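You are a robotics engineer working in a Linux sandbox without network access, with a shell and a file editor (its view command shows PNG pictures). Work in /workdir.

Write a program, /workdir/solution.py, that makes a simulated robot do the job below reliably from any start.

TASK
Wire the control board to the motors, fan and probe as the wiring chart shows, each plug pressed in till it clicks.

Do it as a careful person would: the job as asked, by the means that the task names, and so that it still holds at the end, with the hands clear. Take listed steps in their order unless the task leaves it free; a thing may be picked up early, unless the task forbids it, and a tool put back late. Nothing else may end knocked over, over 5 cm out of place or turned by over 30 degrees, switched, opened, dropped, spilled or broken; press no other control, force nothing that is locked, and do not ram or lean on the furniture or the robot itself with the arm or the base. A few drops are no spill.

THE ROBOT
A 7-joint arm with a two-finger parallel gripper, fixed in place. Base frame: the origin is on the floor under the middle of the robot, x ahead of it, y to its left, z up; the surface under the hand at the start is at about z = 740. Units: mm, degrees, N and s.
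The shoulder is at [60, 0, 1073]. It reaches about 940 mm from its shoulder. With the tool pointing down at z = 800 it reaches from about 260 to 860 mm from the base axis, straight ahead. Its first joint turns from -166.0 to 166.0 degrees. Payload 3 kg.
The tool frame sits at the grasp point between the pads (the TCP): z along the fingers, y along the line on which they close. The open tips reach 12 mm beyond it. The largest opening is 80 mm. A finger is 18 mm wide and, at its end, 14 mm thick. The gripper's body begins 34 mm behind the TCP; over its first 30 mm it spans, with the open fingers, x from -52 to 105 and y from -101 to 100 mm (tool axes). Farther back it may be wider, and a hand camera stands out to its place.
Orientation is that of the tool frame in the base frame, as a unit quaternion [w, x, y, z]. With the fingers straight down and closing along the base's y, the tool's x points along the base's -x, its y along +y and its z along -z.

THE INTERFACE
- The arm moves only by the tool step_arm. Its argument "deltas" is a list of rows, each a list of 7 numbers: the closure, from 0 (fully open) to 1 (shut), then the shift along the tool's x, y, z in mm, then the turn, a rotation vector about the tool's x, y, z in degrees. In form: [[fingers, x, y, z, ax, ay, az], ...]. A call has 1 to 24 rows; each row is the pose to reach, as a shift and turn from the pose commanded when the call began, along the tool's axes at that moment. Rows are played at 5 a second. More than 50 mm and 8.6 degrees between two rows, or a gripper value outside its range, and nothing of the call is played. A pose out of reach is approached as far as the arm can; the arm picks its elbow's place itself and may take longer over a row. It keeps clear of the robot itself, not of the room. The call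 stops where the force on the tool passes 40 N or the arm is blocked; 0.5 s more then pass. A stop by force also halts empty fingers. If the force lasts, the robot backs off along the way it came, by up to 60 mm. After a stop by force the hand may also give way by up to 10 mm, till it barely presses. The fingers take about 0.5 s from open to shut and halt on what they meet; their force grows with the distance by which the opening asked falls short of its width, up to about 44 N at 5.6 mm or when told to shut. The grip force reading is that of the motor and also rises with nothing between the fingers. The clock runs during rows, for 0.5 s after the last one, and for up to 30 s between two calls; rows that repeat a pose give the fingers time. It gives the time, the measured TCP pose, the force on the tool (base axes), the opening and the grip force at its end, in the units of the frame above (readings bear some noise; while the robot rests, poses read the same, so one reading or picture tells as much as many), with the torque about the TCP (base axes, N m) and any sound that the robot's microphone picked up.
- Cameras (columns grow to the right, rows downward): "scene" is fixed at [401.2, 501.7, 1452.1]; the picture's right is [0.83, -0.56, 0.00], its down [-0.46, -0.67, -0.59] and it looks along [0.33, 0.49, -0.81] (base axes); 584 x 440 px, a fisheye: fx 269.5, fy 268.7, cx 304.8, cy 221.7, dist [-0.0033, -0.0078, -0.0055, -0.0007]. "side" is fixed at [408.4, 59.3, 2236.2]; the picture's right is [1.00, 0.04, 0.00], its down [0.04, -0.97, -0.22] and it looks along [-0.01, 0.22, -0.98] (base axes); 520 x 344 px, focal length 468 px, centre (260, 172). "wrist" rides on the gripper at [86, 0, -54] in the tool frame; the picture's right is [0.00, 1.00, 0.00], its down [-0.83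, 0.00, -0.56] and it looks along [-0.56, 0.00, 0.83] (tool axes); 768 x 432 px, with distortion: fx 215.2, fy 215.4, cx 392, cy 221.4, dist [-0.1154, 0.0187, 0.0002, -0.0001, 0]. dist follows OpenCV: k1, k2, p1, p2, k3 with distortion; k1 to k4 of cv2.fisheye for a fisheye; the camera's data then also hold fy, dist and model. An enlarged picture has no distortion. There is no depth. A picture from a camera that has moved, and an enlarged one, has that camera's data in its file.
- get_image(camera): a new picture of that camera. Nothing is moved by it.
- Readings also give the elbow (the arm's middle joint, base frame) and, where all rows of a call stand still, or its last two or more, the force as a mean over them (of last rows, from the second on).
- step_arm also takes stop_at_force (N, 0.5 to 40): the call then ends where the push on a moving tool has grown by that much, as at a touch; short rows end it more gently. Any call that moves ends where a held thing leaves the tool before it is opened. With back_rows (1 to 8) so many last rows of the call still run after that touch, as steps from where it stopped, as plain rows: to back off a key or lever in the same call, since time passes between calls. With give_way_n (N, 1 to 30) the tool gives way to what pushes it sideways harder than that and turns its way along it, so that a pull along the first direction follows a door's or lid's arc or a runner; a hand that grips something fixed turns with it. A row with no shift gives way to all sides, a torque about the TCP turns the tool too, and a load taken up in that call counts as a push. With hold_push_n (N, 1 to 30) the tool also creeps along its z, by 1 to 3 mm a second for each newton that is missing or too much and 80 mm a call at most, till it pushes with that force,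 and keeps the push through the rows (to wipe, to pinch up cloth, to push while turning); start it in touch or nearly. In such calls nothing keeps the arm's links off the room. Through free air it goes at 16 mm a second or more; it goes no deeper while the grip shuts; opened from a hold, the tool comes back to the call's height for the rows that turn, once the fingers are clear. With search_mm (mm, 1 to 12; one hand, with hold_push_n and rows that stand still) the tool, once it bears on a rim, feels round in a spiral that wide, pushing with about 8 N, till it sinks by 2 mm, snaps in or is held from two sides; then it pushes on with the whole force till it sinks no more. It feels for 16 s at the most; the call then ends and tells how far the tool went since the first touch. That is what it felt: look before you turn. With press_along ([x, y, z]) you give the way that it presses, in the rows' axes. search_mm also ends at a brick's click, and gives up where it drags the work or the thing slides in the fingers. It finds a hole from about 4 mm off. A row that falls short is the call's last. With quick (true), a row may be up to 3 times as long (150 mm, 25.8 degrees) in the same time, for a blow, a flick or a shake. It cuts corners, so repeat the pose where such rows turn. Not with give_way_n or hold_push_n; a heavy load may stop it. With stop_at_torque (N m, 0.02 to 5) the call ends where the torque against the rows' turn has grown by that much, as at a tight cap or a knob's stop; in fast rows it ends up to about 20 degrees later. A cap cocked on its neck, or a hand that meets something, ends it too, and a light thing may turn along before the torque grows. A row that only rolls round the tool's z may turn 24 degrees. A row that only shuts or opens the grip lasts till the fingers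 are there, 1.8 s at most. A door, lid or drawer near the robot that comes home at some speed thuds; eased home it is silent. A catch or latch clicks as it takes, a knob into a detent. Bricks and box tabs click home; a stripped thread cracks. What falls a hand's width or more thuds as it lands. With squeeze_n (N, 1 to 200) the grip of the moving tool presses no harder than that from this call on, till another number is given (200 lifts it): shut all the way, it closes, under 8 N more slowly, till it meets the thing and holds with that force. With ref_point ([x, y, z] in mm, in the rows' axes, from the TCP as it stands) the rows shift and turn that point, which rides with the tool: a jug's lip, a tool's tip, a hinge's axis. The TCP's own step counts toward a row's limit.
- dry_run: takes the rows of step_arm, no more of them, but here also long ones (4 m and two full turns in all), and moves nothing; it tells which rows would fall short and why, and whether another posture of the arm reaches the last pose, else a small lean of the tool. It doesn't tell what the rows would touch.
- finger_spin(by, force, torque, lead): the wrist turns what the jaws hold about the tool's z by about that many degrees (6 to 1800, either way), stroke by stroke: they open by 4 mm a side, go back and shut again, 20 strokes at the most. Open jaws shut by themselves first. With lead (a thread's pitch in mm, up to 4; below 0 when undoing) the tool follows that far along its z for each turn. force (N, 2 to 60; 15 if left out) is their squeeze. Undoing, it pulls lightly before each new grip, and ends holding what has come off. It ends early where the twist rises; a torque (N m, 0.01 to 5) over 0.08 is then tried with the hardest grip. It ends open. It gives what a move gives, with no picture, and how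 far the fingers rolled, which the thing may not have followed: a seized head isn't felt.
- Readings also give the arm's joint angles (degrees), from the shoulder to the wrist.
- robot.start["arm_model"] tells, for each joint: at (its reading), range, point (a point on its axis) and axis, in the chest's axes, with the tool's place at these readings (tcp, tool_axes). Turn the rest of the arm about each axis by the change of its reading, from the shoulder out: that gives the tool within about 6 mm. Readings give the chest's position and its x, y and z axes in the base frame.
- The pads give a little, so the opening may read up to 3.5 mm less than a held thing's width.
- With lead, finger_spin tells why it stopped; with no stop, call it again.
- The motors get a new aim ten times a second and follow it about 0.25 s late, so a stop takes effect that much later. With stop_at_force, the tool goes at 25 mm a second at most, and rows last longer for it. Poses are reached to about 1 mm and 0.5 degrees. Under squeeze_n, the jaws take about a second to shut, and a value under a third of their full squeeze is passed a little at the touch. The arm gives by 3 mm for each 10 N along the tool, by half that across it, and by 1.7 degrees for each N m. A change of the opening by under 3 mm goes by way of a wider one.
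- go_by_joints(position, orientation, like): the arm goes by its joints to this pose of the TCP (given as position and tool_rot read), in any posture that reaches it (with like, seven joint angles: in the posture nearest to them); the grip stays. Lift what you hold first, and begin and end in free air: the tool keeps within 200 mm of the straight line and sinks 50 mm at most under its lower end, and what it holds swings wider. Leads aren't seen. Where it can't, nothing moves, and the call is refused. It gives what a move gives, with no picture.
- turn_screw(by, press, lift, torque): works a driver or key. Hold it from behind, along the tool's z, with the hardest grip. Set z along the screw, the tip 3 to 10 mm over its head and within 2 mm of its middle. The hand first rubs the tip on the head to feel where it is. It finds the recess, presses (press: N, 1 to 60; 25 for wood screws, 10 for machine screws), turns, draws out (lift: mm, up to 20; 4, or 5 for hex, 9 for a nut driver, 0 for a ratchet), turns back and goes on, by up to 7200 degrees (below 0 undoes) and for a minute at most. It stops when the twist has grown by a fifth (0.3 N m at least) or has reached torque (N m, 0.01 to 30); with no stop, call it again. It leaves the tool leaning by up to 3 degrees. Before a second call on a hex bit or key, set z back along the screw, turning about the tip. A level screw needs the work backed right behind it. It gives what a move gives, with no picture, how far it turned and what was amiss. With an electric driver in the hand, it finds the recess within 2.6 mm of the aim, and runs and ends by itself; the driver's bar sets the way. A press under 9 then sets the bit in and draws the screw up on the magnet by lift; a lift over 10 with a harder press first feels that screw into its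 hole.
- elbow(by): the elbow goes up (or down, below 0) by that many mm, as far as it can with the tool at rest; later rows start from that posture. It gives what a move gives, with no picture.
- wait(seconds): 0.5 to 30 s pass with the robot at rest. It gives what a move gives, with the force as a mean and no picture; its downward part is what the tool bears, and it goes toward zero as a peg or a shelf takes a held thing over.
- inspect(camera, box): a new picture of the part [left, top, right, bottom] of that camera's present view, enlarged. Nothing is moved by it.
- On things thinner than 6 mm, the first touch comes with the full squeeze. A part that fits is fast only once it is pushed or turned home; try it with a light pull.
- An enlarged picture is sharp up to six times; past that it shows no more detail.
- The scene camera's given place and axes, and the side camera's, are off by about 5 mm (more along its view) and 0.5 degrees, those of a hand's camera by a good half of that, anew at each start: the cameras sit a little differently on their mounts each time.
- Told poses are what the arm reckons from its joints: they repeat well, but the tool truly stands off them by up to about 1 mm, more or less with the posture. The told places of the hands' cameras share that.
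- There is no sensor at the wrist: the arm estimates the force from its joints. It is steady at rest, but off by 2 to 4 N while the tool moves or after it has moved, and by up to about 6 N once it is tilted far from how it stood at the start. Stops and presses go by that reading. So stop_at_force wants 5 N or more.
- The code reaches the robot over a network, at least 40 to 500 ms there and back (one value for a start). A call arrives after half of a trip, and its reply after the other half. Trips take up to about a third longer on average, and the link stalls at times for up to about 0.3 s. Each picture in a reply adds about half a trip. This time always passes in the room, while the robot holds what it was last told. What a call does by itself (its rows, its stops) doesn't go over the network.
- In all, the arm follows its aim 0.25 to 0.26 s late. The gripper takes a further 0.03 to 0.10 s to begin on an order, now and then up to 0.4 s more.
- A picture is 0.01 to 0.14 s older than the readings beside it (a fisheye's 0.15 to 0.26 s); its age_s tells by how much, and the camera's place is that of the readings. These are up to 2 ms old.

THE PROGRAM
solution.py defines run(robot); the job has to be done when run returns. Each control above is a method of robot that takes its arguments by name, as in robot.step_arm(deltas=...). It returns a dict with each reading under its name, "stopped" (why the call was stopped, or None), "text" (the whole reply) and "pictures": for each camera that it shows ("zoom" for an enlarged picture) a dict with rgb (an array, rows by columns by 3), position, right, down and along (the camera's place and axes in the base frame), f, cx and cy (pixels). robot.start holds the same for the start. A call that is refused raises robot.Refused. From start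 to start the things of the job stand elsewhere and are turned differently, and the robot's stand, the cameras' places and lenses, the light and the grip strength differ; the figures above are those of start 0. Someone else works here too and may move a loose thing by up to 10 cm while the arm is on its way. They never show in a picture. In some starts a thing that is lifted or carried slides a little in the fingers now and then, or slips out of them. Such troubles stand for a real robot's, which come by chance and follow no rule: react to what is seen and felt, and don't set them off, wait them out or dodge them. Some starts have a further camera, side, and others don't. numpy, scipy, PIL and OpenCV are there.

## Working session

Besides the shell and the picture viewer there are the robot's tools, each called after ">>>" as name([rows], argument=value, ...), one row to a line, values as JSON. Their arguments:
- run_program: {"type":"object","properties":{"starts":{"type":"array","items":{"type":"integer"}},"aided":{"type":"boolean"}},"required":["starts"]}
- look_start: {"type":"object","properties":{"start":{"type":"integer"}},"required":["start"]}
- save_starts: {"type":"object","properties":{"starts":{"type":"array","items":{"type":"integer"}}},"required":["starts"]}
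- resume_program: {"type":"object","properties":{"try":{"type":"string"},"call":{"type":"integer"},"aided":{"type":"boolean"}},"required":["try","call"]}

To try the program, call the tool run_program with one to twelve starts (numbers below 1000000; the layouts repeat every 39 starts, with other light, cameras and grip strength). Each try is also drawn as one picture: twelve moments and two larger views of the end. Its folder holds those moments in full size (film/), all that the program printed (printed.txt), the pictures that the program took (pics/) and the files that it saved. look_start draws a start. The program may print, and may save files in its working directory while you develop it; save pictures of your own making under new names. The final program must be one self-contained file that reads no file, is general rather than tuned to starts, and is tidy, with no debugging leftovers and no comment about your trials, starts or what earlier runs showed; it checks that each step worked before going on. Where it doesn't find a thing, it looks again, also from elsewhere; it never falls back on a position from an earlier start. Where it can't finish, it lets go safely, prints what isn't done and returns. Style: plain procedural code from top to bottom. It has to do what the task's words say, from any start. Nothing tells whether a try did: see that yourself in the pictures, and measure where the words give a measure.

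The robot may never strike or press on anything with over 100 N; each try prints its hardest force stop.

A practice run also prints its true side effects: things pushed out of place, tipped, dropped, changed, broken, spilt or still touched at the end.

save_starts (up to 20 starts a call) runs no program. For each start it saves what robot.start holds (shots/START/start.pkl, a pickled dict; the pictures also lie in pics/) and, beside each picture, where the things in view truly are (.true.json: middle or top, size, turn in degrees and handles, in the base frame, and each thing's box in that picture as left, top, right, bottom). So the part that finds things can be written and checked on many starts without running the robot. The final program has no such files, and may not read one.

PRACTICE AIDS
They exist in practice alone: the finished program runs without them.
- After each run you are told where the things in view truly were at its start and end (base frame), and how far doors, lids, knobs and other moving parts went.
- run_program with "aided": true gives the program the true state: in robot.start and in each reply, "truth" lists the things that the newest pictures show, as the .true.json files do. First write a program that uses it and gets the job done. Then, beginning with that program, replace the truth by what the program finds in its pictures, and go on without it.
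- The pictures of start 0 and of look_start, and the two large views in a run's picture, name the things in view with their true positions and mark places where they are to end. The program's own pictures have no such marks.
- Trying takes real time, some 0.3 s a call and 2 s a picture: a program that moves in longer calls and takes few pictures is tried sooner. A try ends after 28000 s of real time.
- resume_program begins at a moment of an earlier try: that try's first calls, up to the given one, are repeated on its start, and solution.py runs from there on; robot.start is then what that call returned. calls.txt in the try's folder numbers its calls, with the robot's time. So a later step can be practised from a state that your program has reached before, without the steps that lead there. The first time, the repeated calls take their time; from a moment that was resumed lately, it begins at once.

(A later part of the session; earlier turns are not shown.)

View /workdir/v/sc0.png

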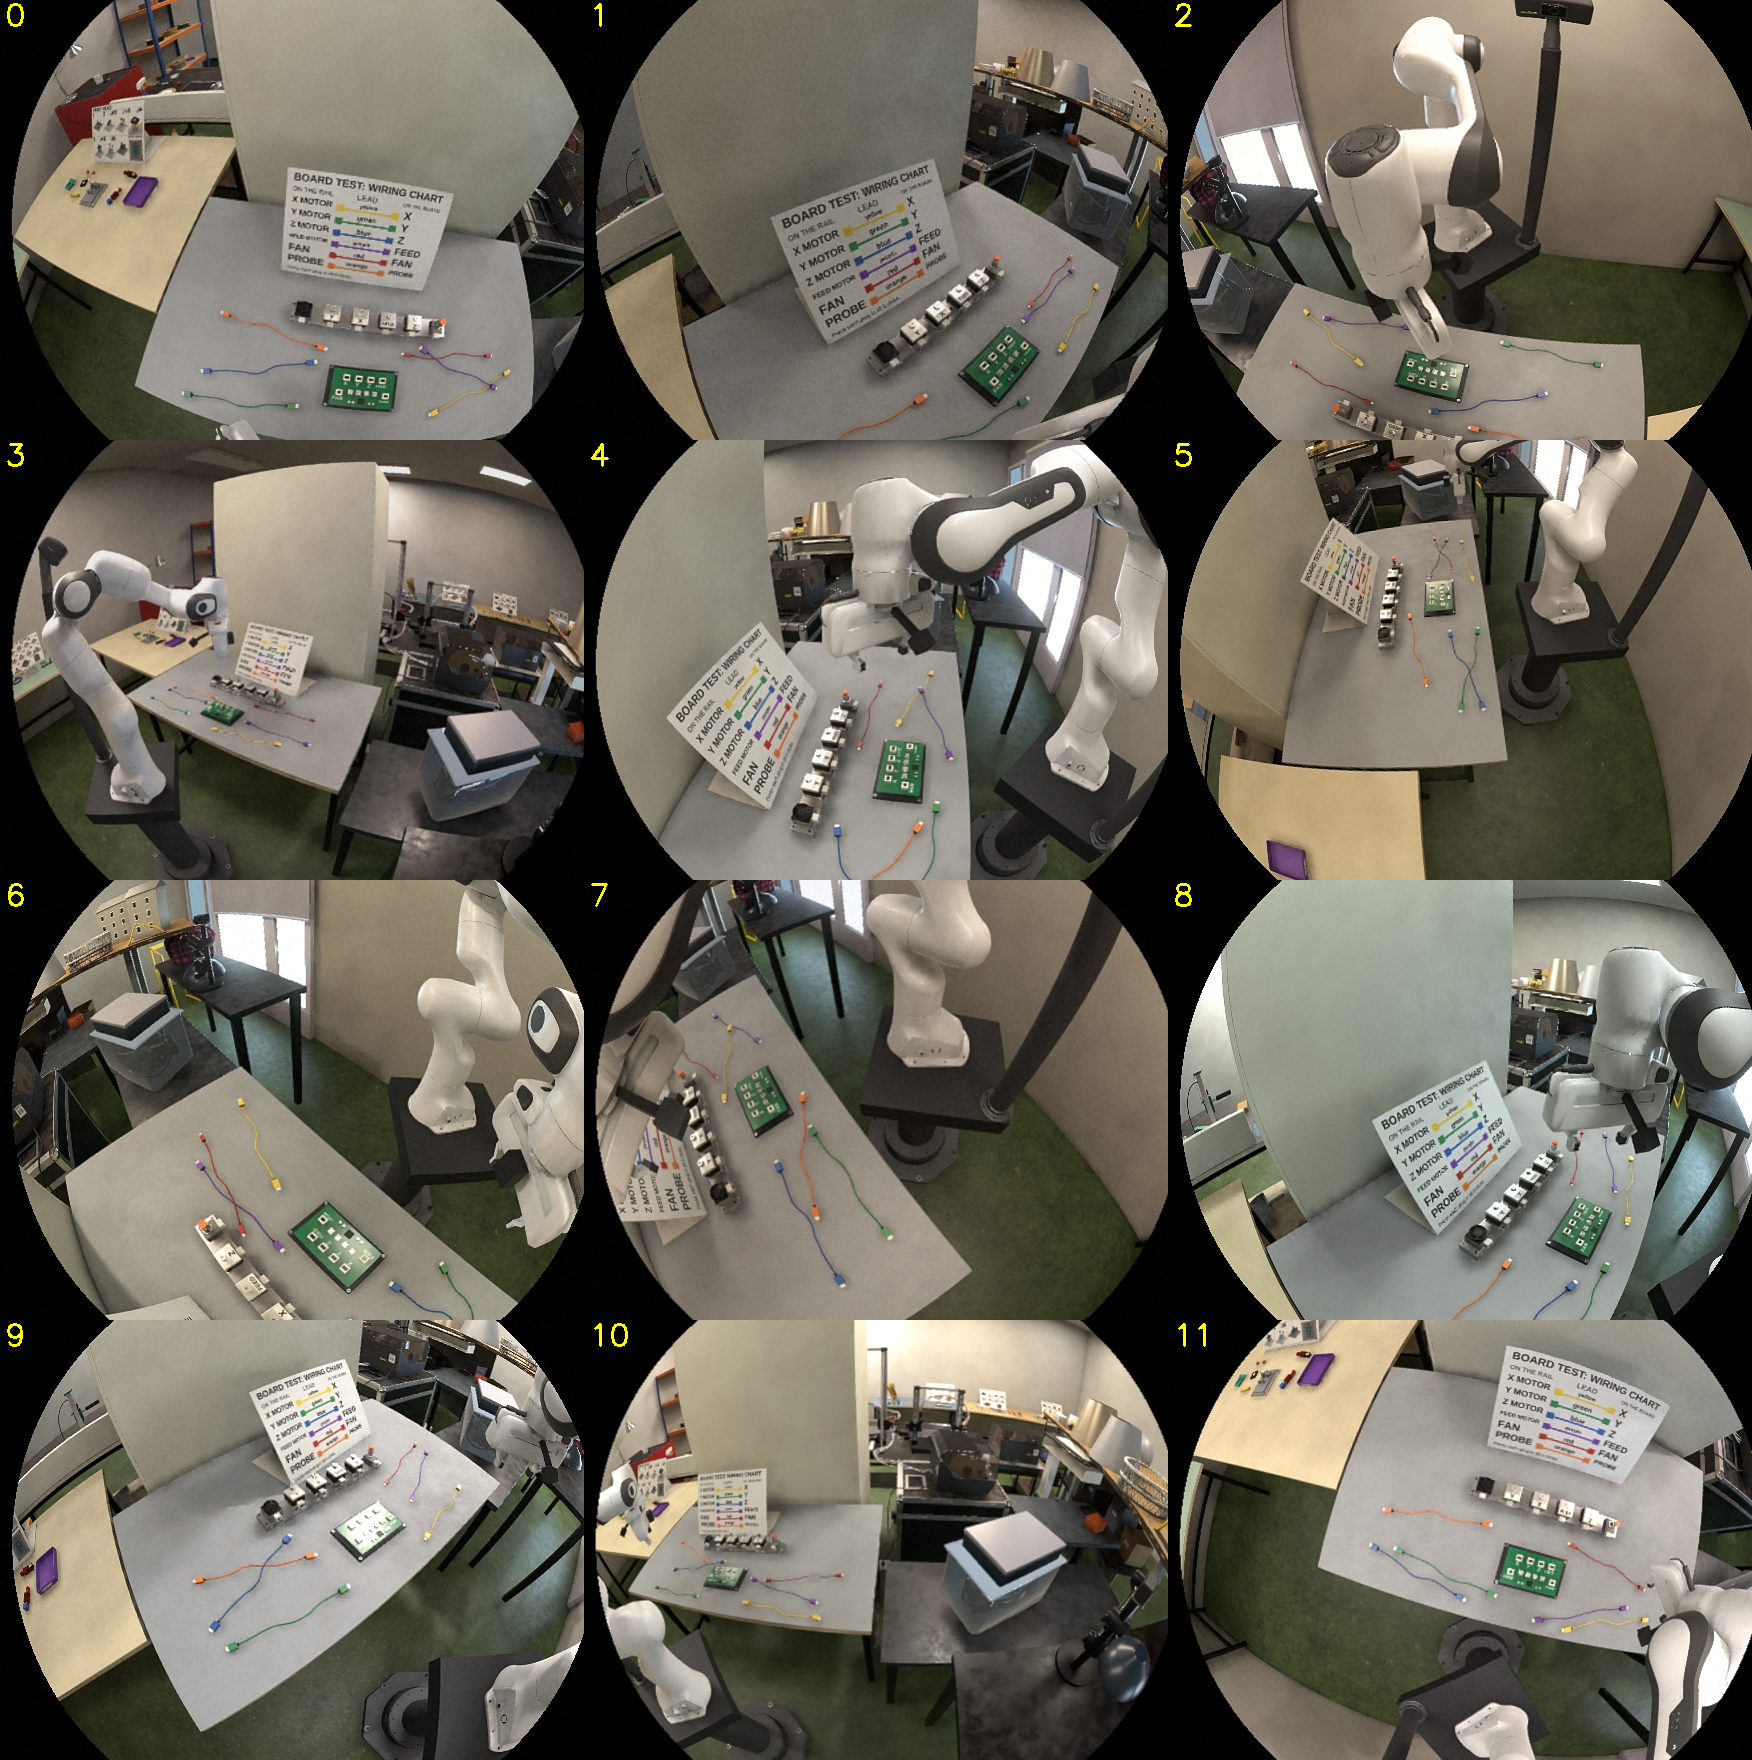

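View /workdir/v/sc12.png

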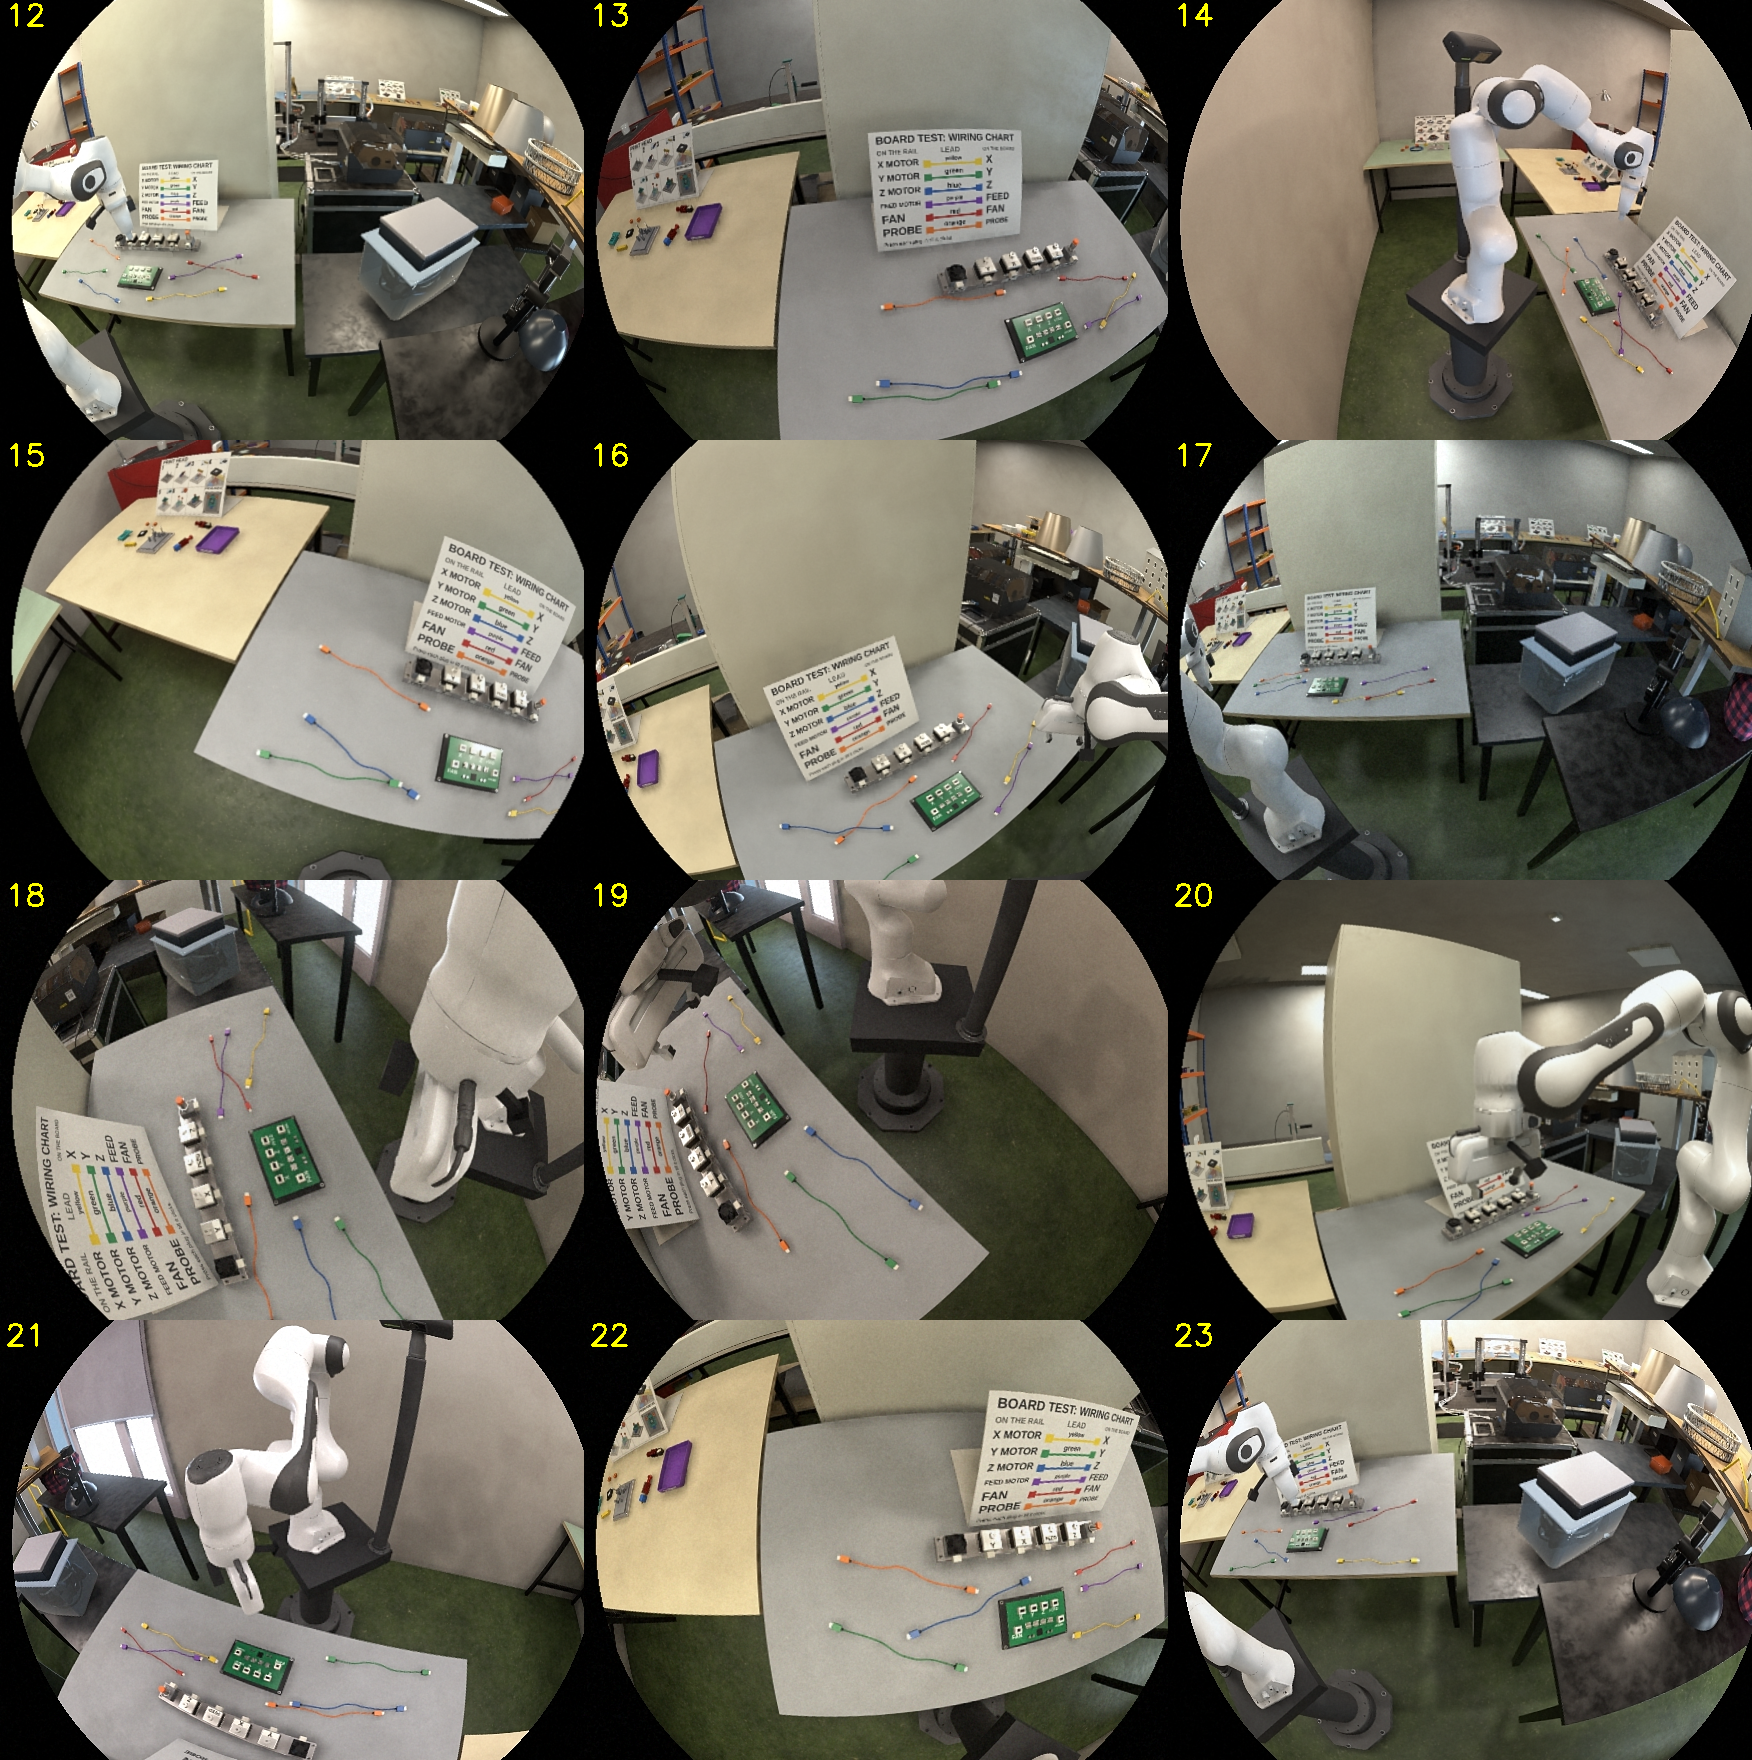

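```bash
cd /workdir; python3 -c "
import json,glob,collections
c=collections.Counter()
ex={}
for f in glob.glob('shots/*/pics/*.true.json'):
    for t in json.load(open(f))['things']:
        c[t['name']]+=1; ex[t['name']]=(f,t)
for k in c: print(k,c[k],ex[k])
"; python3 -c "
import cv2,scipy,numpy,PIL;print(cv2.__version__,scipy.__version__,numpy.__version__,PIL.__version__)
help('modules')" 2>/dev/null | tail -n 90 | tr -s ' ' | tr '\n' ' '; fc-list | head; which gcc g++ cc
```

```text
yellow lead 120 ('shots/34/pics/000_scene.true.json', {'name': 'yellow lead', 'centre': [568.0, 128.0, 742.0], 'corners': [[468.0, 198.0, 745.0], [667.0, 59.0, 745.0], [667.0, 59.0, 745.0], [468.0, 198.0, 745.0]], 'top_z': 745.0, 'box': [99, 304, 185, 338]})
yellow plug 240 ('shots/34/pics/000_scene.true.json', {'name': 'yellow plug', 'centre': [681.0, 49.0, 745.0], 'size': [15.0, 10.0, 27.0], 'yaw': -125.0, 'tilt': 90, 'foot_top_z': [740.0, 750.0], 'box': [92, 316, 103, 326]})
green lead 120 ('shots/34/pics/000_scene.true.json', {'name': 'green lead', 'centre': [141.0, 450.0, 742.0], 'corners': [[208.0, 350.0, 745.0], [208.0, 350.0, 745.0], [77.0, 553.0, 745.0], [77.0, 553.0, 745.0]], 'top_z': 745.0, 'box': [314, 289, 420, 317]})
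green plug 240 ('shots/34/pics/000_scene.true.json', {'name': 'green plug', 'centre': [218.0, 335.0, 745.0], 'size': [15.0, 10.0, 27.0], 'yaw': -147.0, 'tilt': 90, 'foot_top_z': [740.0, 750.0], 'box': [300, 288, 314, 298]})
blue lead 120 ('shots/34/pics/000_scene.true.json', {'name': 'blue lead', 'centre': [217.0, 640.0, 743.0], 'corners': [[277.0, 536.0, 746.0], [277.0, 536.0, 746.0], [146.0, 738.0, 745.0], [146.0, 738.0, 745.0]], 'top_z': 746.0, 'box': [355, 356, 467, 398]})
blue plug 240 ('shots/34/pics/000_scene.true.json', {'name': 'blue plug', 'centre': [282.0, 519.0, 745.0], 'size': [15.0, 10.0, 27.0], 'yaw': -162.0, 'tilt': 88, 'foot_top_z': [740.0, 751.0], 'box': [341, 364, 358, 376]})
purple lead 120 ('shots/34/pics/000_scene.true.json', {'name': 'purple lead', 'centre': [524.0, 187.0, 742.0], 'corners': [[434.0, 268.0, 745.0], [614.0, 106.0, 745.0], [614.0, 106.0, 745.0], [434.0, 268.0, 745.0]], 'top_z': 745.0, 'box': [121, 317, 212, 341]})
purple plug 240 ('shots/34/pics/000_scene.true.json', {'name': 'purple plug', 'centre': [628.0, 95.0, 745.0], 'size': [15.0, 10.0, 27.0], 'yaw': -132.0, 'tilt': 90, 'foot_top_z': [740.0, 750.0], 'box': [111, 319, 123, 329]})
red lead 120 ('shots/34/pics/000_scene.true.json', {'name': 'red lead', 'centre': [609.0, 202.0, 742.0], 'corners': [[505.0, 264.0, 745.0], [711.0, 137.0, 745.0], [711.0, 137.0, 745.0], [505.0, 264.0, 745.0]], 'top_z': 745.0, 'box': [96, 331, 190, 377]})
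red plug 213 ('shots/34/pics/000_scene.true.json', {'name': 'red plug', 'centre': [726.0, 127.0, 745.0], 'size': [11.0, 10.0, 27.0], 'yaw': -122.0, 'tilt': 90, 'foot_top_z': [740.0, 750.0], 'box': [91, 349, 103, 359]})
orange lead 120 ('shots/34/pics/000_scene.true.json', {'name': 'orange lead', 'centre': [250.0, 591.0, 742.0], 'corners': [[144.0, 649.0, 745.0], [357.0, 533.0, 745.0], [357.0, 533.0, 745.0], [144.0, 649.0, 745.0]], 'top_z': 745.0, 'box': [328, 357, 434, 401]})
orange plug 27 ('shots/16/pics/000_scene.true.json', {'name': 'orange plug', 'centre': [189.0, 669.0, 745.0], 'size': [13.0, 10.0, 27.0], 'yaw': 61.0, 'tilt': 90, 'foot_top_z': [740.0, 750.0], 'box': [250, 395, 262, 405]})
4.12.0 1.16.1 2.3.5 12.3.0  Please wait a moment while I gather a list of all available modules...  OpenGL _stat fcntl readline PIL _statistics filecmp reprlib __future__ _string fileinput resource __hello__ _strptime fnmatch rlcompleter __phello__ _struct fractions robot_link _abc _suggestions fsspec runpy _aix_support _symtable ftplib sched _android_support _sysconfig functools scipy _apple_support _sysconfigdata__linux_x86_64-linux-gnu gc secrets _ast _testbuffer genericpath select _asyncio _testcapi getopt selectors _bisect _testclinic getpass shelve _blake2 _testclinic_limited gettext shlex _bz2 _testexternalinspection glfw shutil _codecs _testimportmultiple glob signal _codecs_cn _testinternalcapi graphlib site _codecs_hk _testlimitedcapi grp smtplib _codecs_iso2022 _testmultiphase gzip socket _codecs_jp _testsinglephase hashlib socketserver _codecs_kr _thread heapq sqlite3 _codecs_tw _threading_local hmac sre_compile _collections _tokenize html sre_constants _collections_abc _tracemalloc http sre_parse _colorize _typing idlelib ssl _compat_pickle _uuid imaplib stat _compression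 _warnings importlib statistics _contextvars _weakref importlib_resources string _csv _weakrefset inspect stringprep _ctypes _xxtestfuzz io struct _ctypes_test _zoneinfo ipaddress subprocess _curses abc itertools symtable _curses_panel absl json sys _datetime antigravity keyword sysconfig _dbm argparse linecache syslog _decimal array locale tabnanny _elementtree ast logging tarfile _functools asyncio lzma tempfile _gdbm atexit mailbox termios _hashlib base64 marshal test _heapq bdb math textwrap _imp binascii mimetypes this _interpchannels bisect mmap threading _interpqueues builtins modulefinder time _interpreters bz2 mujoco timeit _io cProfile multiprocessing tkinter _ios_support calendar netrc token _json cmath ntpath tokenize _locale cmd nturl2path tomllib _lsprof code numbers trace _lzma codecs numpy traceback _markupbase codeop opcode tracemalloc _md5 collections operator tty _multibytecodec colorsys optparse turtle _multiprocessing compileall os turtledemo _opcode concurrent pathlib types _opcode_metadata configparser pdb typing _operator contextlib pickle typing_extensions _osx_support contextvars pickletools unicodedata _pickle copy pkgutil unittest _posixshmem copyreg platform urllib _posixsubprocess csv plistlib uuid _py_abc ctypes poplib venv _pydatetime curses posix warnings _pydecimal cv2 posixpath wave _pyio dataclasses pprint weakref _pylong datetime profile webbrowser _pyrepl dbm pstats wsgiref _queue decimal pty xml _random difflib pwd xmlrpc _sha1 dis py_compile xxlimited _sha2 doctest pyclbr xxlimited_35 _sha3 email pydoc xxsubtype _signal encodings pydoc_data zipapp _sitebuiltins ensurepip pyexpat zipfile _socket enum queue zipimport _sqlite3 errno quopri zipp _sre etils random zlib _ssl faulthandler re zoneinfo  Enter any module name to get more help.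 Or, type "modules spam" to search for modules whose name or summary contain the string "spam".  bash: fc-list: command not found
which: no gcc in (/usr/local/sbin:/usr/local/bin:/usr/sbin:/usr/bin:/sbin:/bin)
which: no g++ in (/usr/local/sbin:/usr/local/bin:/usr/sbin:/usr/bin:/sbin:/bin)
which: no cc in (/usr/local/sbin:/usr/local/bin:/usr/sbin:/usr/bin:/sbin:/bin)
```

```bash
cd /workdir; cat > lib.py <<'EOF'
import numpy as np, cv2, pickle
from scipy.spatial.transform import Rotation as Rot
def unit(v):
    v=np.asarray(v,float); return v/np.linalg.norm(v)
def cam_axes(p): return np.array([p['right'],p['down'],p['along']],float)
def project(p,X):
    X=np.asarray(X,float)
    c=(X-p['position'])@cam_axes(p).T
    z=np.maximum(c[...,2],1e-3)
    x,y=c[...,0]/z,c[...,1]/z
    m=p.get('model')
    if m=='fisheye':
        k=p['dist']; r=np.hypot(x,y)+1e-12; t=np.arctan(r)
        s=t*(1+k[0]*t**2+k[1]*t**4+k[2]*t**6+k[3]*t**8)/r; x,y=x*s,y*s
    elif m=='radial':
        k=p['dist']; r2=x*x+y*y; s=1+k[0]*r2+k[1]*r2**2+k[4]*r2**3
        x,y=x*s+2*k[2]*x*y+k[3]*(r2+2*x*x), y*s+k[2]*(r2+2*y*y)+2*k[3]*x*y
    return np.stack([p['cx']+p['f']*x,p['cy']+p.get('fy',p['f'])*y],-1)
def rays(p,uv):
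    uv=np.asarray(uv,float).reshape(-1,1,2)
    K=np.array([[p['f'],0,p['cx']],[0,p.get('fy',p['f']),p['cy']],[0,0,1]])
    m=p.get('model')
    if m=='fisheye': n=cv2.fisheye.undistortPoints(uv,K,np.array(p['dist']))
    elif m=='radial': n=cv2.undistortPointsIter(uv,K,np.array(p['dist']),None,None,(3,50,1e-9))
    else: n=cv2.undistortPoints(uv,K,None)
    n=n.reshape(-1,2)
    return np.c_[n,np.ones(len(n))]@cam_axes(p)
def on_plane(p,uv,z):
    d=rays(p,uv); return p['position']+d*((z-p['position'][2])/d[:,2])[:,None]
def pose(r):
    q=r['tool_rot']; return np.array(r['position'],float),Rot.from_quat([q[1],q[2],q[3],q[0]]).as_matrix()
def quat(R):
    q=Rot.from_matrix(R).as_quat(); return [float(q[3]),float(q[0]),float(q[1]),float(q[2])]
def ortho(p,origin,ex,ey,w,h,res):
    u,v=np.meshgrid((np.arange(int(w/res))+.5)*res-w/2,h/2-(np.arange(int(h/res))+.5)*res)
    X=np.asarray(origin)+u[...,None]*ex+v[...,None]*ey
    m=project(p,X).astype(np.float32)
    return cv2.remap(p['rgb'],m[...,0],m[...,1],cv2.INTER_LINEAR)
def tool_R(heading,pitch):
    # -x of the tool points along heading at pitch 0; pitch>0 tips the fingers toward heading
    h=np.array([np.cos(np.radians(heading)),np.sin(np.radians(heading)),0]); up=np.array([0,0,1.])
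    c,s=np.cos(np.radians(pitch)),np.sin(np.radians(pitch))
    z=-up*c+h*s; x=-h*c-up*s
    return np.array([x,np.cross(z,x),z]).T
EOF
python3 -c "
from lib import *
import json
ims=[]
for s in range(39):
    d=pickle.load(open(f'shots/{s}/start.pkl','rb'))
    im=ortho(d['pictures']['side'],[450,300,745],np.array([1,0,0]),np.array([0,1,0]),1200,1600,4)[...,::-1].copy()
    cv2.circle(im,(int(150/4),int(1100/4)),int(860/4),(0,255,255));cv2.circle(im,(int(150/4),int(1100/4)),3,(0,255,255))
    cv2.putText(im,str(s),(5,25),0,1,(0,255,255),2); ims.append(im)
    T=json.load(open(f'shots/{s}/pics/000_side.true.json'))['things']
    r=[np.hypot(*t['centre'][:2]) for t in T if 'plug' in t['name']]
    print(s,round(min(r)),round(max(r)),sorted(set(t['tilt'] for t in T if 'plug' in t['name'])),sorted(set(t['centre'][2] for t in T if 'plug' in t['name'])))
ims.append(ims[0]*0)
cv2.imwrite('v/a.png',np.vstack([np.hstack(ims[i:i+8]) for i in range(0,40,8)]))
d=pickle.load(open(f'shots/0/start.pkl','rb'))
print(on_plane(d['pictures']['scene'],[[361,387],[370,320],[301,310],[440,325],[282,275],[422,289]],750))
"
```

```text
0 604 891 [86, 88, 90] [745.0]
1 512 804 [90] [745.0]
2 444 784 [90] [745.0]
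3 415 766 [90] [745.0]
4 398 696 [90, 91] [745.0, 749.0]
5 355 691 [90] [745.0]
6 463 708 [87, 90, 93] [745.0, 748.0]
7 393 868 [90, 93] [745.0, 747.0]
8 421 743 [90] [745.0]
9 532 932 [89, 90] [745.0]
10 425 722 [90] [745.0]
11 392 653 [90] [745.0]
12 392 763 [88, 90] [745.0]
13 441 760 [86, 90] [745.0]
14 404 753 [86, 90] [745.0]
15 483 794 [89, 90, 94] [745.0, 748.0]
16 453 840 [88, 90] [745.0]
17 526 820 [90] [745.0]
18 567 882 [90] [745.0]
19 480 772 [90] [745.0]
20 422 720 [88, 90] [745.0]
21 509 825 [90] [745.0]
22 465 779 [90] [745.0]
23 470 780 [90] [745.0]
24 485 775 [88, 90] [745.0]
25 490 821 [90] [745.0]
26 495 850 [88, 90] [745.0]
27 461 813 [90] [745.0]
28 539 900 [86, 87, 90] [745.0]
29 557 895 [90] [745.0]
30 514 859 [89, 90] [745.0]
31 426 776 [90] [745.0]
32 491 813 [87, 90] [745.0]
33 478 893 [85, 90] [745.0]
34 400 764 [88, 90] [745.0]
35 481 938 [90] [745.0]
36 486 850 [90] [745.0]
37 407 754 [90] [745.0]
38 426 665 [87, 90] [745.0]
[[517.85242954 425.34142617 750.        ]
 [649.59487655 554.80517916 750.        ]
 [515.7716276  687.2797409  750.        ]
 [800.94898277 408.9436233  750.        ]
 [529.5996119  804.80801946 750.        ]
 [835.91788871 526.50369308 750.        ]]
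```

View /workdir/v/a.png

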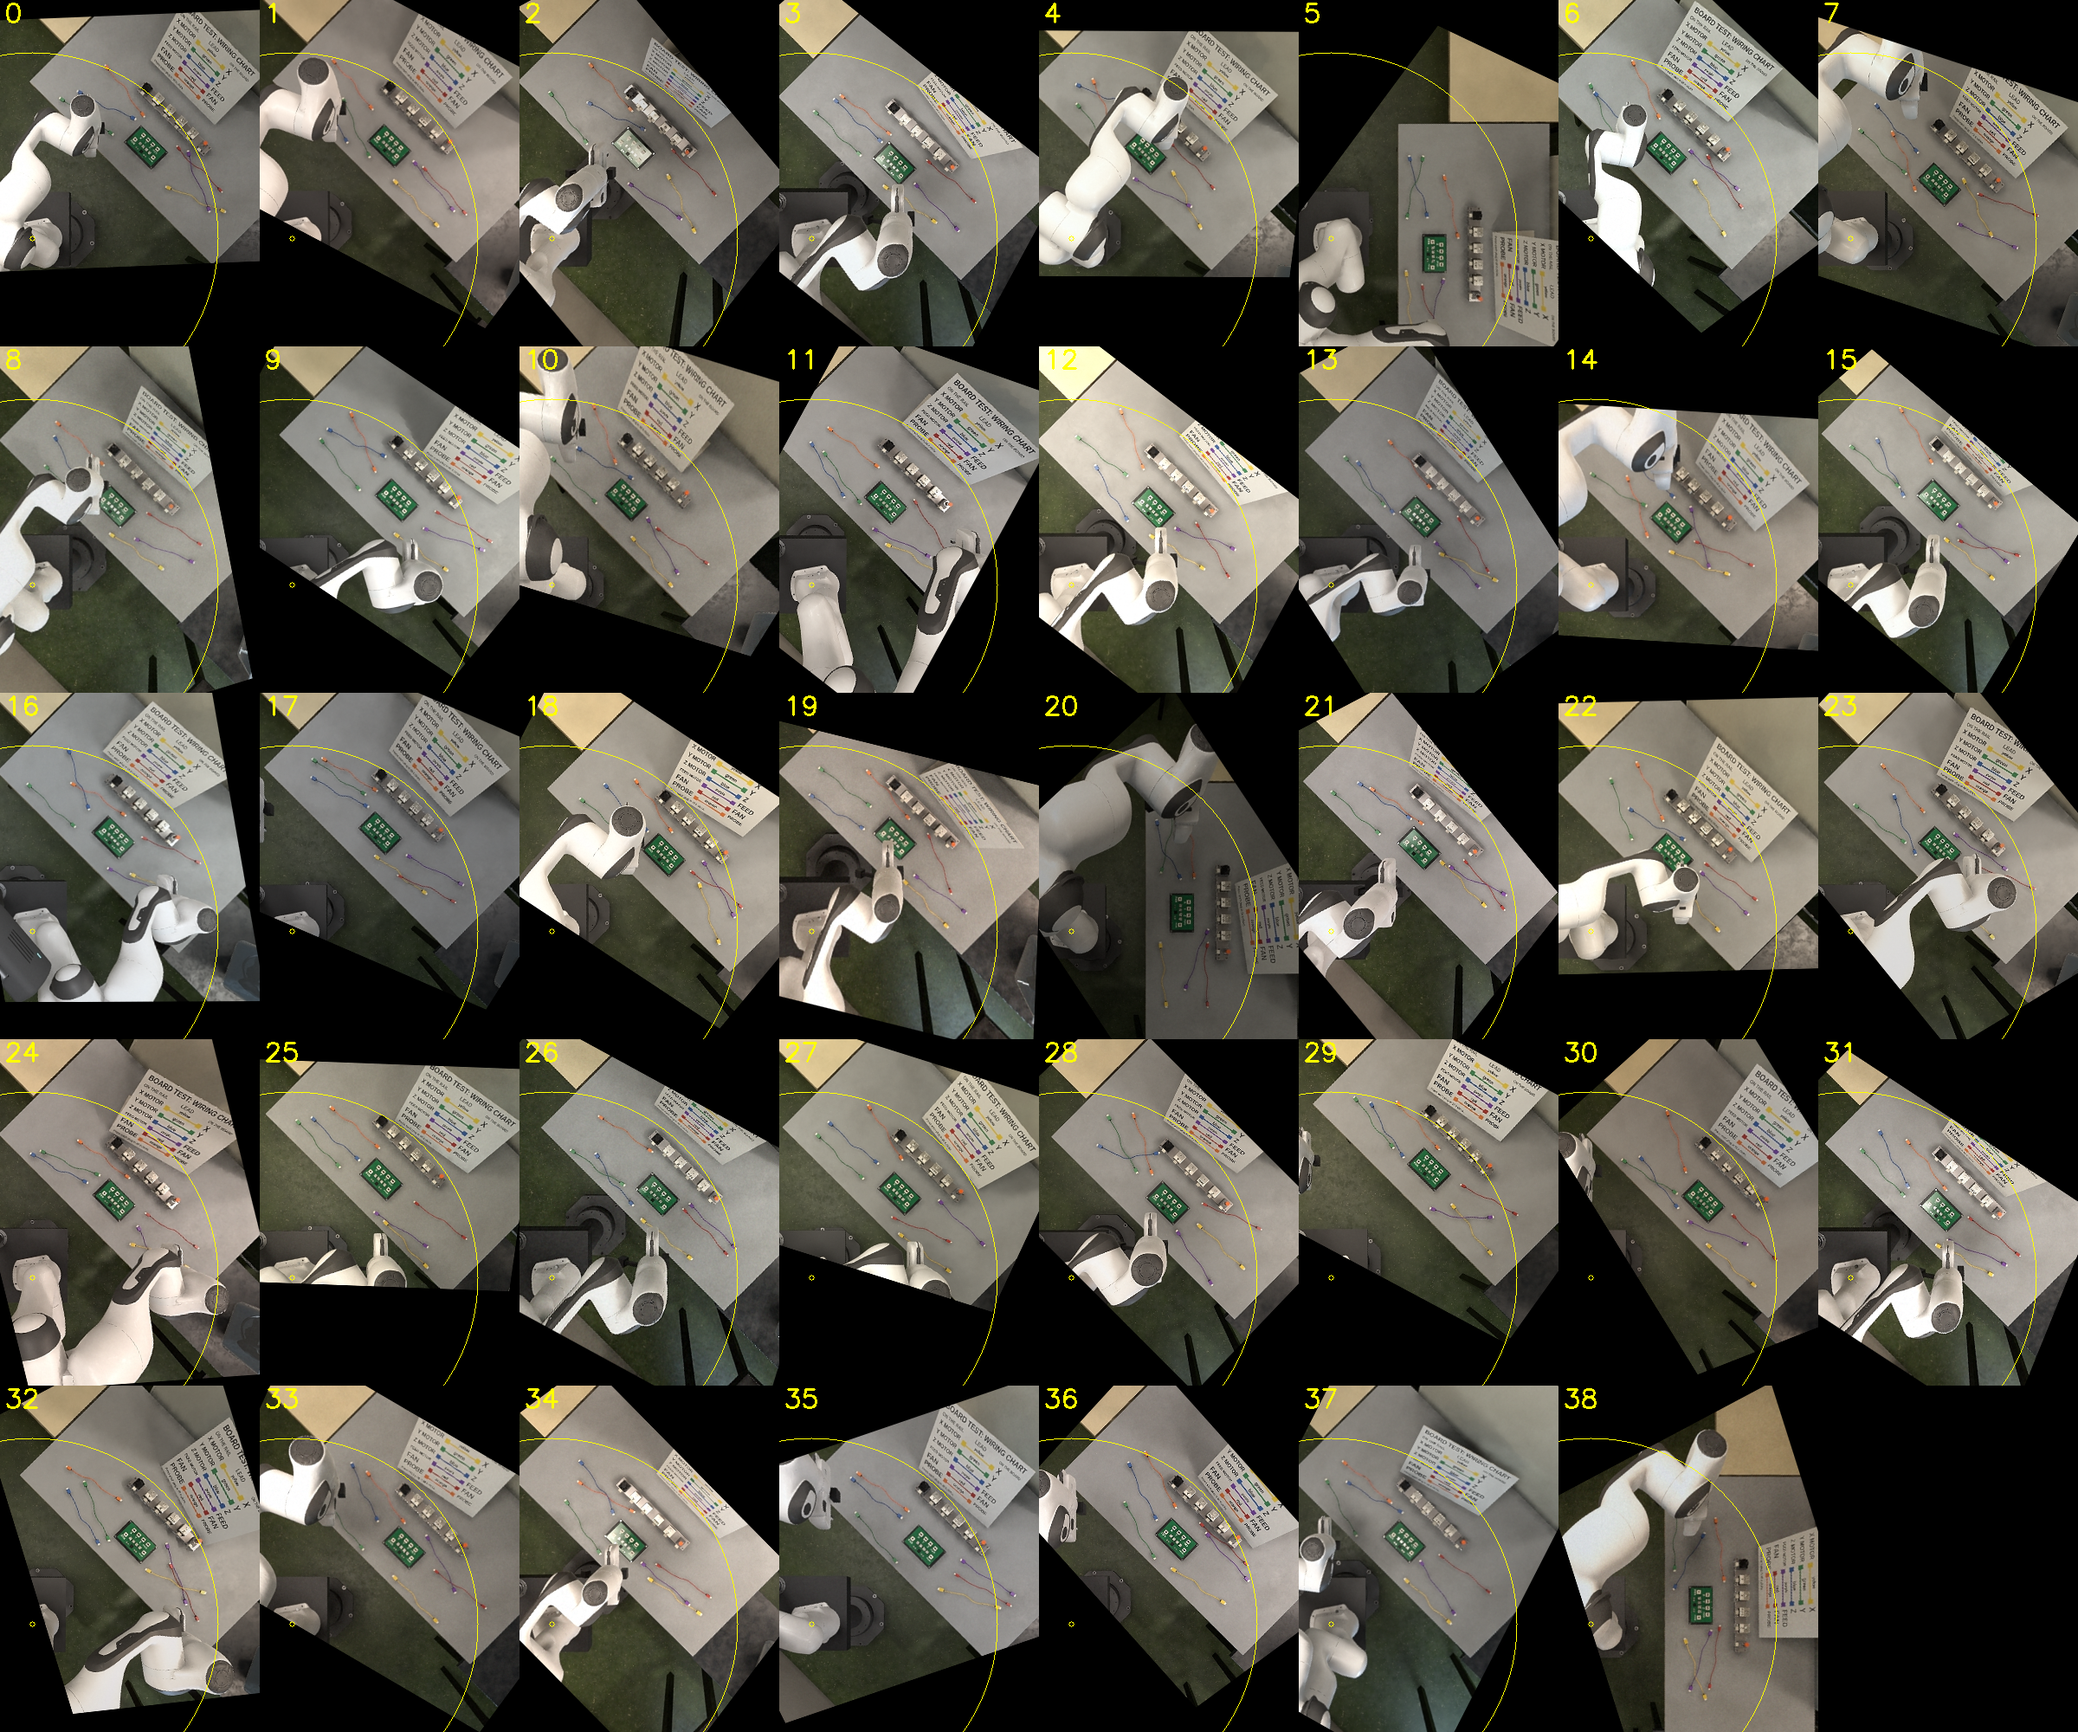

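```bash
cd /workdir; cat > e1.py <<'EOF'
import os,time
def run(robot):
    print(os.getcwd(), os.listdir('.'))
    out=[]
    B=np.array([518,425,755.]); h=45.5
    f=np.array([np.cos(np.radians(h)),np.sin(np.radians(h)),0]); rt=np.array([f[1],-f[0],0])
    def view(T,pitch,dist,size,head=h,extra=()):
        R=tool_R(head,pitch)
        along=R@np.array([-.45,0,.89])
        P=T-along*dist-R@np.array([86,0,-54])
        t=time.time()
        r=robot.go_by_joints(position=P.tolist(),orientation=quat(R))
        print(r['text'],time.time()-t)
        r=robot.get_image(camera='wrist'); p=r['pictures']['wrist']; out.append(p)
        print(r['text'],time.time()-t)
        for TT,ss in [(T,size)]+list(extra):
            c=project(p,TT); s=ss/dist*215/2
            r=robot.inspect(camera='wrist',box=[int(c[0]-s),int(c[1]-s*.75),int(c[0]+s),int(c[1]+s*.75)])
            z=r['pictures']['zoom']; out.append(z)
            print(r['text'],s*2,z['rgb'].shape,{k:v for k,v in z.items() if k!='rgb'},time.time()-t)
    view(B,-25,200,200,extra=[(B+f*25,70)])
    Rl=np.array([640,545,760.])
    view(Rl,0,220,450,extra=[(Rl-rt*130,160),(Rl,160),(Rl+rt*130,160)])
    view(np.array([359,486,745.]),0,160,50)
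    r=robot.step_arm(deltas=[[0.8,0,0,0,0,0,0]])
    print(r['text'],r.keys(),r['pictures'].keys())
    r=robot.inspect(camera='wrist',box=[292,221,492,400]); out.append(r['pictures']['zoom'])
    r=robot.dry_run(deltas=[[0.8,-600,0,0,0,0,0]])
    print(r)
    pickle.dump(out,open('out.pkl','wb'))
EOF
cat lib.py e1.py > solution.py
```

```text
(no output)
```

>>> run_program(starts=[0])

```text
start 0: the program ran to its end; ended at 16 s after 16 calls; force stops 0; side effects: none; picture: runs/003_start0/film.png
truly, at the start (base frame, mm): yellow lead middle [748.0, 181.0, 742.0]; yellow plug middle [620.0, 235.0, 745.0], turned 67.0 degrees; yellow plug middle [875.0, 127.0, 745.0], turned -114.0 degrees; green lead middle [243.0, 562.0, 742.0]; green plug middle [130.0, 643.0, 745.0], turned 55.0 degrees; green plug middle [359.0, 486.0, 745.0], turned -125.0 degrees; blue lead middle [336.0, 613.0, 742.0]; blue plug middle [212.0, 675.0, 745.0], turned 64.0 degrees; blue plug middle [462.0, 555.0, 745.0], turned -116.0 degrees; purple lead middle [759.0, 262.0, 744.0]; purple plug middle [715.0, 393.0, 745.0], turned 13.0 degrees; purple plug middle [809.0, 133.0, 745.0], turned -161.0 degrees; red lead middle [766.0, 320.0, 742.0]; red plug middle [669.0, 418.0, 745.0], turned 38.0 degrees; red plug middle [863.0, 222.0, 745.0], turned -137.0 degrees; orange lead middle [424.0, 682.0, 742.0]
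truly, at the end (base frame, mm): yellow lead middle [748.0, 181.0, 742.0]; yellow plug middle [620.0, 235.0, 745.0], turned 67.0 degrees; yellow plug middle [875.0, 127.0, 745.0], turned -114.0 degrees; green lead middle [243.0, 562.0, 742.0]; green plug middle [130.0, 643.0, 745.0], turned 55.0 degrees; green plug middle [359.0, 486.0, 745.0], turned -125.0 degrees; blue lead middle [336.0, 613.0, 742.0]; blue plug middle [212.0, 675.0, 745.0], turned 64.0 degrees; blue plug middle [462.0, 555.0, 745.0], turned -116.0 degrees; purple lead middle [759.0, 262.0, 744.0]; purple plug middle [715.0, 393.0, 745.0], turned 13.0 degrees; purple plug middle [809.0, 133.0, 745.0], turned -161.0 degrees; red lead middle [766.0, 320.0, 742.0]; red plug middle [669.0, 418.0, 745.0], turned 38.0 degrees; red plug middle [863.0, 222.0, 745.0], turned -137.0 degrees; orange lead middle [424.0, 682.0, 742.0]
85]), 'f': 707.8, 'cx': -65.1, 'cy': 315.3, 'age_s': 0.022} 5.107887029647827
3.58 times; it has an f, cx and cy of its own 156.36363636363637 (435, 768, 3) {'position': array([570.7, 473.2, 956.3]), 'right': array([-0.7145,  0.6997,  0.002 ]), 'down': array([0.5805, 0.5912, 0.5599]), 'along': array([ 0.3907,  0.4012, -0.8285]), 'f': 770.1, 'cx': 383.9, 'cy': 320.1, 'age_s': 0.036} 6.07555079460144
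3.26 times; it has an f, cx and cy of its own 156.36363636363637 (435, 768, 3) {'position': array([570.7, 473.2, 956.3]), 'right': array([-0.7145,  0.6997,  0.002 ]), 'down': array([0.5805, 0.5912, 0.56  ]), 'along': array([ 0.3907,  0.4012, -0.8285]), 'f': 701.3, 'cx': 830.1, 'cy': 316.5, 'age_s': 0.04} 7.075737953186035
clock: 12.0
position: [368.6, 496.1, 833.0]
tool_rot: [0.0, -0.388, 0.922, 0.001]
wrist_force: [-0.7, -1.3, 0.1]
moment: [0.06, -0.07, 0.01]
gripper_width: 80.1
gripper_force: 0.0
joint angles: [68.3, 27.5, -10.0, 119.7, 8.5, 33.3, 6.6]
elbow: [154.0, 197.0, 1316.0]
chest position: [0.0, 0.1, 1073.0]
chest axes: [[1.0, 0.0, 0.0], [0.0, 1.0, 0.0], [0.0, 0.0, 1.0]] 1.942336082458496
taken 3.788203239440918
8.37 times; it has an f, cx and cy of its own 67.1875 (435, 768, 3) {'position': array([308.8, 433.3, 887.6]), 'right': array([-0.7169,  0.6972,  0.0023]), 'down': array([0.5777, 0.5921, 0.5618]), 'along': array([ 0.3904,  0.4041, -0.8272]), 'f': 1800.6, 'cx': 383.3, 'cy': 449.2, 'age_s': 0.045} 4.66577672958374
clock: 14.4
position: [368.9, 496.1, 833.0]
tool_rot: [-0.001, -0.388, 0.922, 0.0]
wrist_force: [-0.4, -1.5, 0.1]
mean force: [-0.36, -1.51, -0.02]
moment: [0.11, -0.07, 0.02]
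gripper_width: 16.0
gripper_force: 0.2
joint angles: [68.2, 27.6, -9.9, 119.6, 8.5, 33.5, 6.6]
elbow: [154.0, 197.0, 1316.0]
joints allow a turn about the tool's z of: [140.0, -260.0]
chest position: [0.0, 0.1, 1073.0]
chest axes: [[1.0, 0.0, 0.0], [0.0, 1.0, 0.0], [0.0, 0.0, 1.0]] dict_keys(['stopped', 'text', 'clock', 'position', 'tool_rot', 'wrist_force', 'mean force', 'moment', 'gripper_width', 'gripper_force', 'joint angles', 'elbow', "joints allow a turn about the tool's z of", 'chest position', 'chest axes', 'pictures']) dict_keys([])
{'stopped': None, 'text': 'would fall short: row 1 (row 1: the arm is stretched; short by 374.0 mm and 0.0 degrees; no clear posture reaches the last pose from here)', 'would fall short': 'row 1 (row 1: the arm is stretched; short by 374.0 mm and 0.0 degrees; no clear posture reaches the last pose from here)', 'pictures': {}}
```

```bash
cd /workdir/runs/003_start0; ls . pics; head -30 printed.txt; cat calls.txt; python3 -c "
import cv2,glob,numpy as np
fs=sorted(glob.glob('pics/*.png'));fs=[f for f in fs if '000' not in f]
ims=[cv2.imread(f) for f in fs];print([i.shape for i in ims])
ims=[cv2.resize(i,(768,435)) for i in ims]
while len(ims)%2: ims.append(ims[0]*0)
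cv2.imwrite('/workdir/v/a.png',np.vstack([np.hstack(ims[i:i+2]) for i in range(0,6,2)]))
cv2.imwrite('/workdir/v/b.png',np.vstack([np.hstack(ims[i:i+2]) for i in range(6,12,2)]))
"
```

```text
.:
calls.txt
film
film.png
out.pkl
pics
printed.txt
solution.py

pics:
000_scene.json
000_scene.png
000_side.json
000_side.png
000_wrist.json
000_wrist.png
002_wrist.json
002_wrist.png
003_zoom.json
003_zoom.png
004_zoom.json
004_zoom.png
007_wrist.json
007_wrist.png
008_zoom.json
008_zoom.png
009_zoom.json
009_zoom.png
010_zoom.json
010_zoom.png
011_zoom.json
011_zoom.png
014_wrist.json
014_wrist.png
015_zoom.json
015_zoom.png
017_zoom.json
017_zoom.png
/workdir/runs/003_start0 ['.link', 'solution.py', 'printed.txt', 'pics']
clock: 3.0
position: [552.3, 459.8, 868.7]
tool_rot: [-0.201, -0.378, 0.9, -0.082]
wrist_force: [-1.2, -1.7, 0.2]
moment: [0.19, -0.15, -0.11]
gripper_width: 80.1
gripper_force: 0.0
joint angles: [41.6, 53.2, 2.6, 64.2, -2.6, 87.7, -1.2]
elbow: [284.0, 204.0, 1196.1]
chest position: [0.0, 0.1, 1073.0]
chest axes: [[1.0, -0.0001, 0.0], [0.0001, 1.0, 0.0], [0.0, 0.0, 1.0]] 1.7672021389007568
taken 3.0891387462615967
2.57 times; it has an f, cx and cy of its own 215.0 (435, 768, 3) {'position': array([513.6, 419.4, 954.5]), 'right': array([-0.7134,  0.7007,  0.0052]), 'down': array([0.6921, 0.7036, 0.1612]), 'along': array([ 0.1094,  0.1187, -0.9869]), 'f': 552.1, 'cx': 385.3, 'cy': 295.4, 'age_s': 0.018} 4.1405932903289795
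7.61 times; it has an f, cx and cy of its own 75.25 (435, 768, 3) {'position': array([513.6, 419.4, 954.5]), 'right': array([-0.7135,  0.7007,  0.0052]), 'down': array([0.6921, 0.7036, 0.1613]), 'along': array([ 0.1094,  0.1187, -0.9869]), 'f': 1637.0, 'cx': 388.0, 'cy': 224.5, 'age_s': 0.022} 5.163204908370972
clock: 6.3
position: [631.1, 535.5, 901.2]
tool_rot: [-0.003, -0.387, 0.922, 0.0]
wrist_force: [-1.1, 0.0, 0.0]
moment: [0.02, -0.2, -0.05]
gripper_width: 80.1
gripper_force: 0.0
joint angles: [46.1, 56.8, -5.3, 55.5, 4.9, 68.2, -4.2]
elbow: [280.0, 217.9, 1177.0]
chest position: [0.0, 0.1, 1073.0]
chest axes: [[1.0, 0.0, 0.0], [0.0, 1.0, 0.0], [0.0, 0.0, 1.0]] 1.1152071952819824
taken 2.940943717956543
1.10 times; it has an f, cx and cy of its own 439.77272727272725 (435, 768, 3) {'position': array([570.7, 473.2, 956.4]), 'right': array([-0.7145,  0.6997,  0.002 ]), 'down': array([0.5804, 0.5911, 0.5601]), 'along': array([ 0.3908,  0.4013, -0.8284]), 'f': 236.1, 'cx': 383.7, 'cy': 256.0, 'age_s': 0.038} 3.9971394538879395
3.29 times; it has an f, cx and cy of its own 156.36363636363637 (435, 768, 3) {'position': array([570.7, 473.2, 956.4]), 'right': array([-0.7145,  0.6997,  0.002 ]), 'down': array([0.5804, 0.5912, 0.56  ]), 'along': array([ 0.3907,  0.4012, -0.8285]), 'f': 707.8, 'cx': -65.1, 'cy': 315.3, 'age_s': 0.022} 5.107887029647827
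3.58 times; it has an f, cx and cy of its own 156.36363636363637 (435, 768, 3) {'position': array([570.7, 473.2, 956.3]), 'right': array([-0.7145,  0.6997,  0.002 ]), 'down': array([0.5805, 0.5912, 0.5599]), 'along': array([ 0.3907,  0.4012, -0.8285]), 'f': 770.1, 'cx': 383.9, 'cy': 320.1, 'age_s': 0.036} 6.07555079460144
1 3.0 s go_by_joints
2 3.4 s get_image
3 4.0 s inspect
4 4.5 s inspect
5 6.3 s go_by_joints
6 6.7 s get_image
7 7.2 s inspect
8 7.8 s inspect
9 8.4 s inspect
10 8.9 s inspect
11 12.0 s go_by_joints
12 12.4 s get_image
13 12.9 s inspect
14 14.4 s step_arm
15 14.8 s inspect
16 15.3 s dry_run
[(432, 768, 3), (435, 768, 3), (435, 768, 3), (432, 768, 3), (435, 768, 3), (435, 768, 3), (435, 768, 3), (435, 768, 3), (432, 768, 3), (435, 768, 3), (435, 768, 3)]
```

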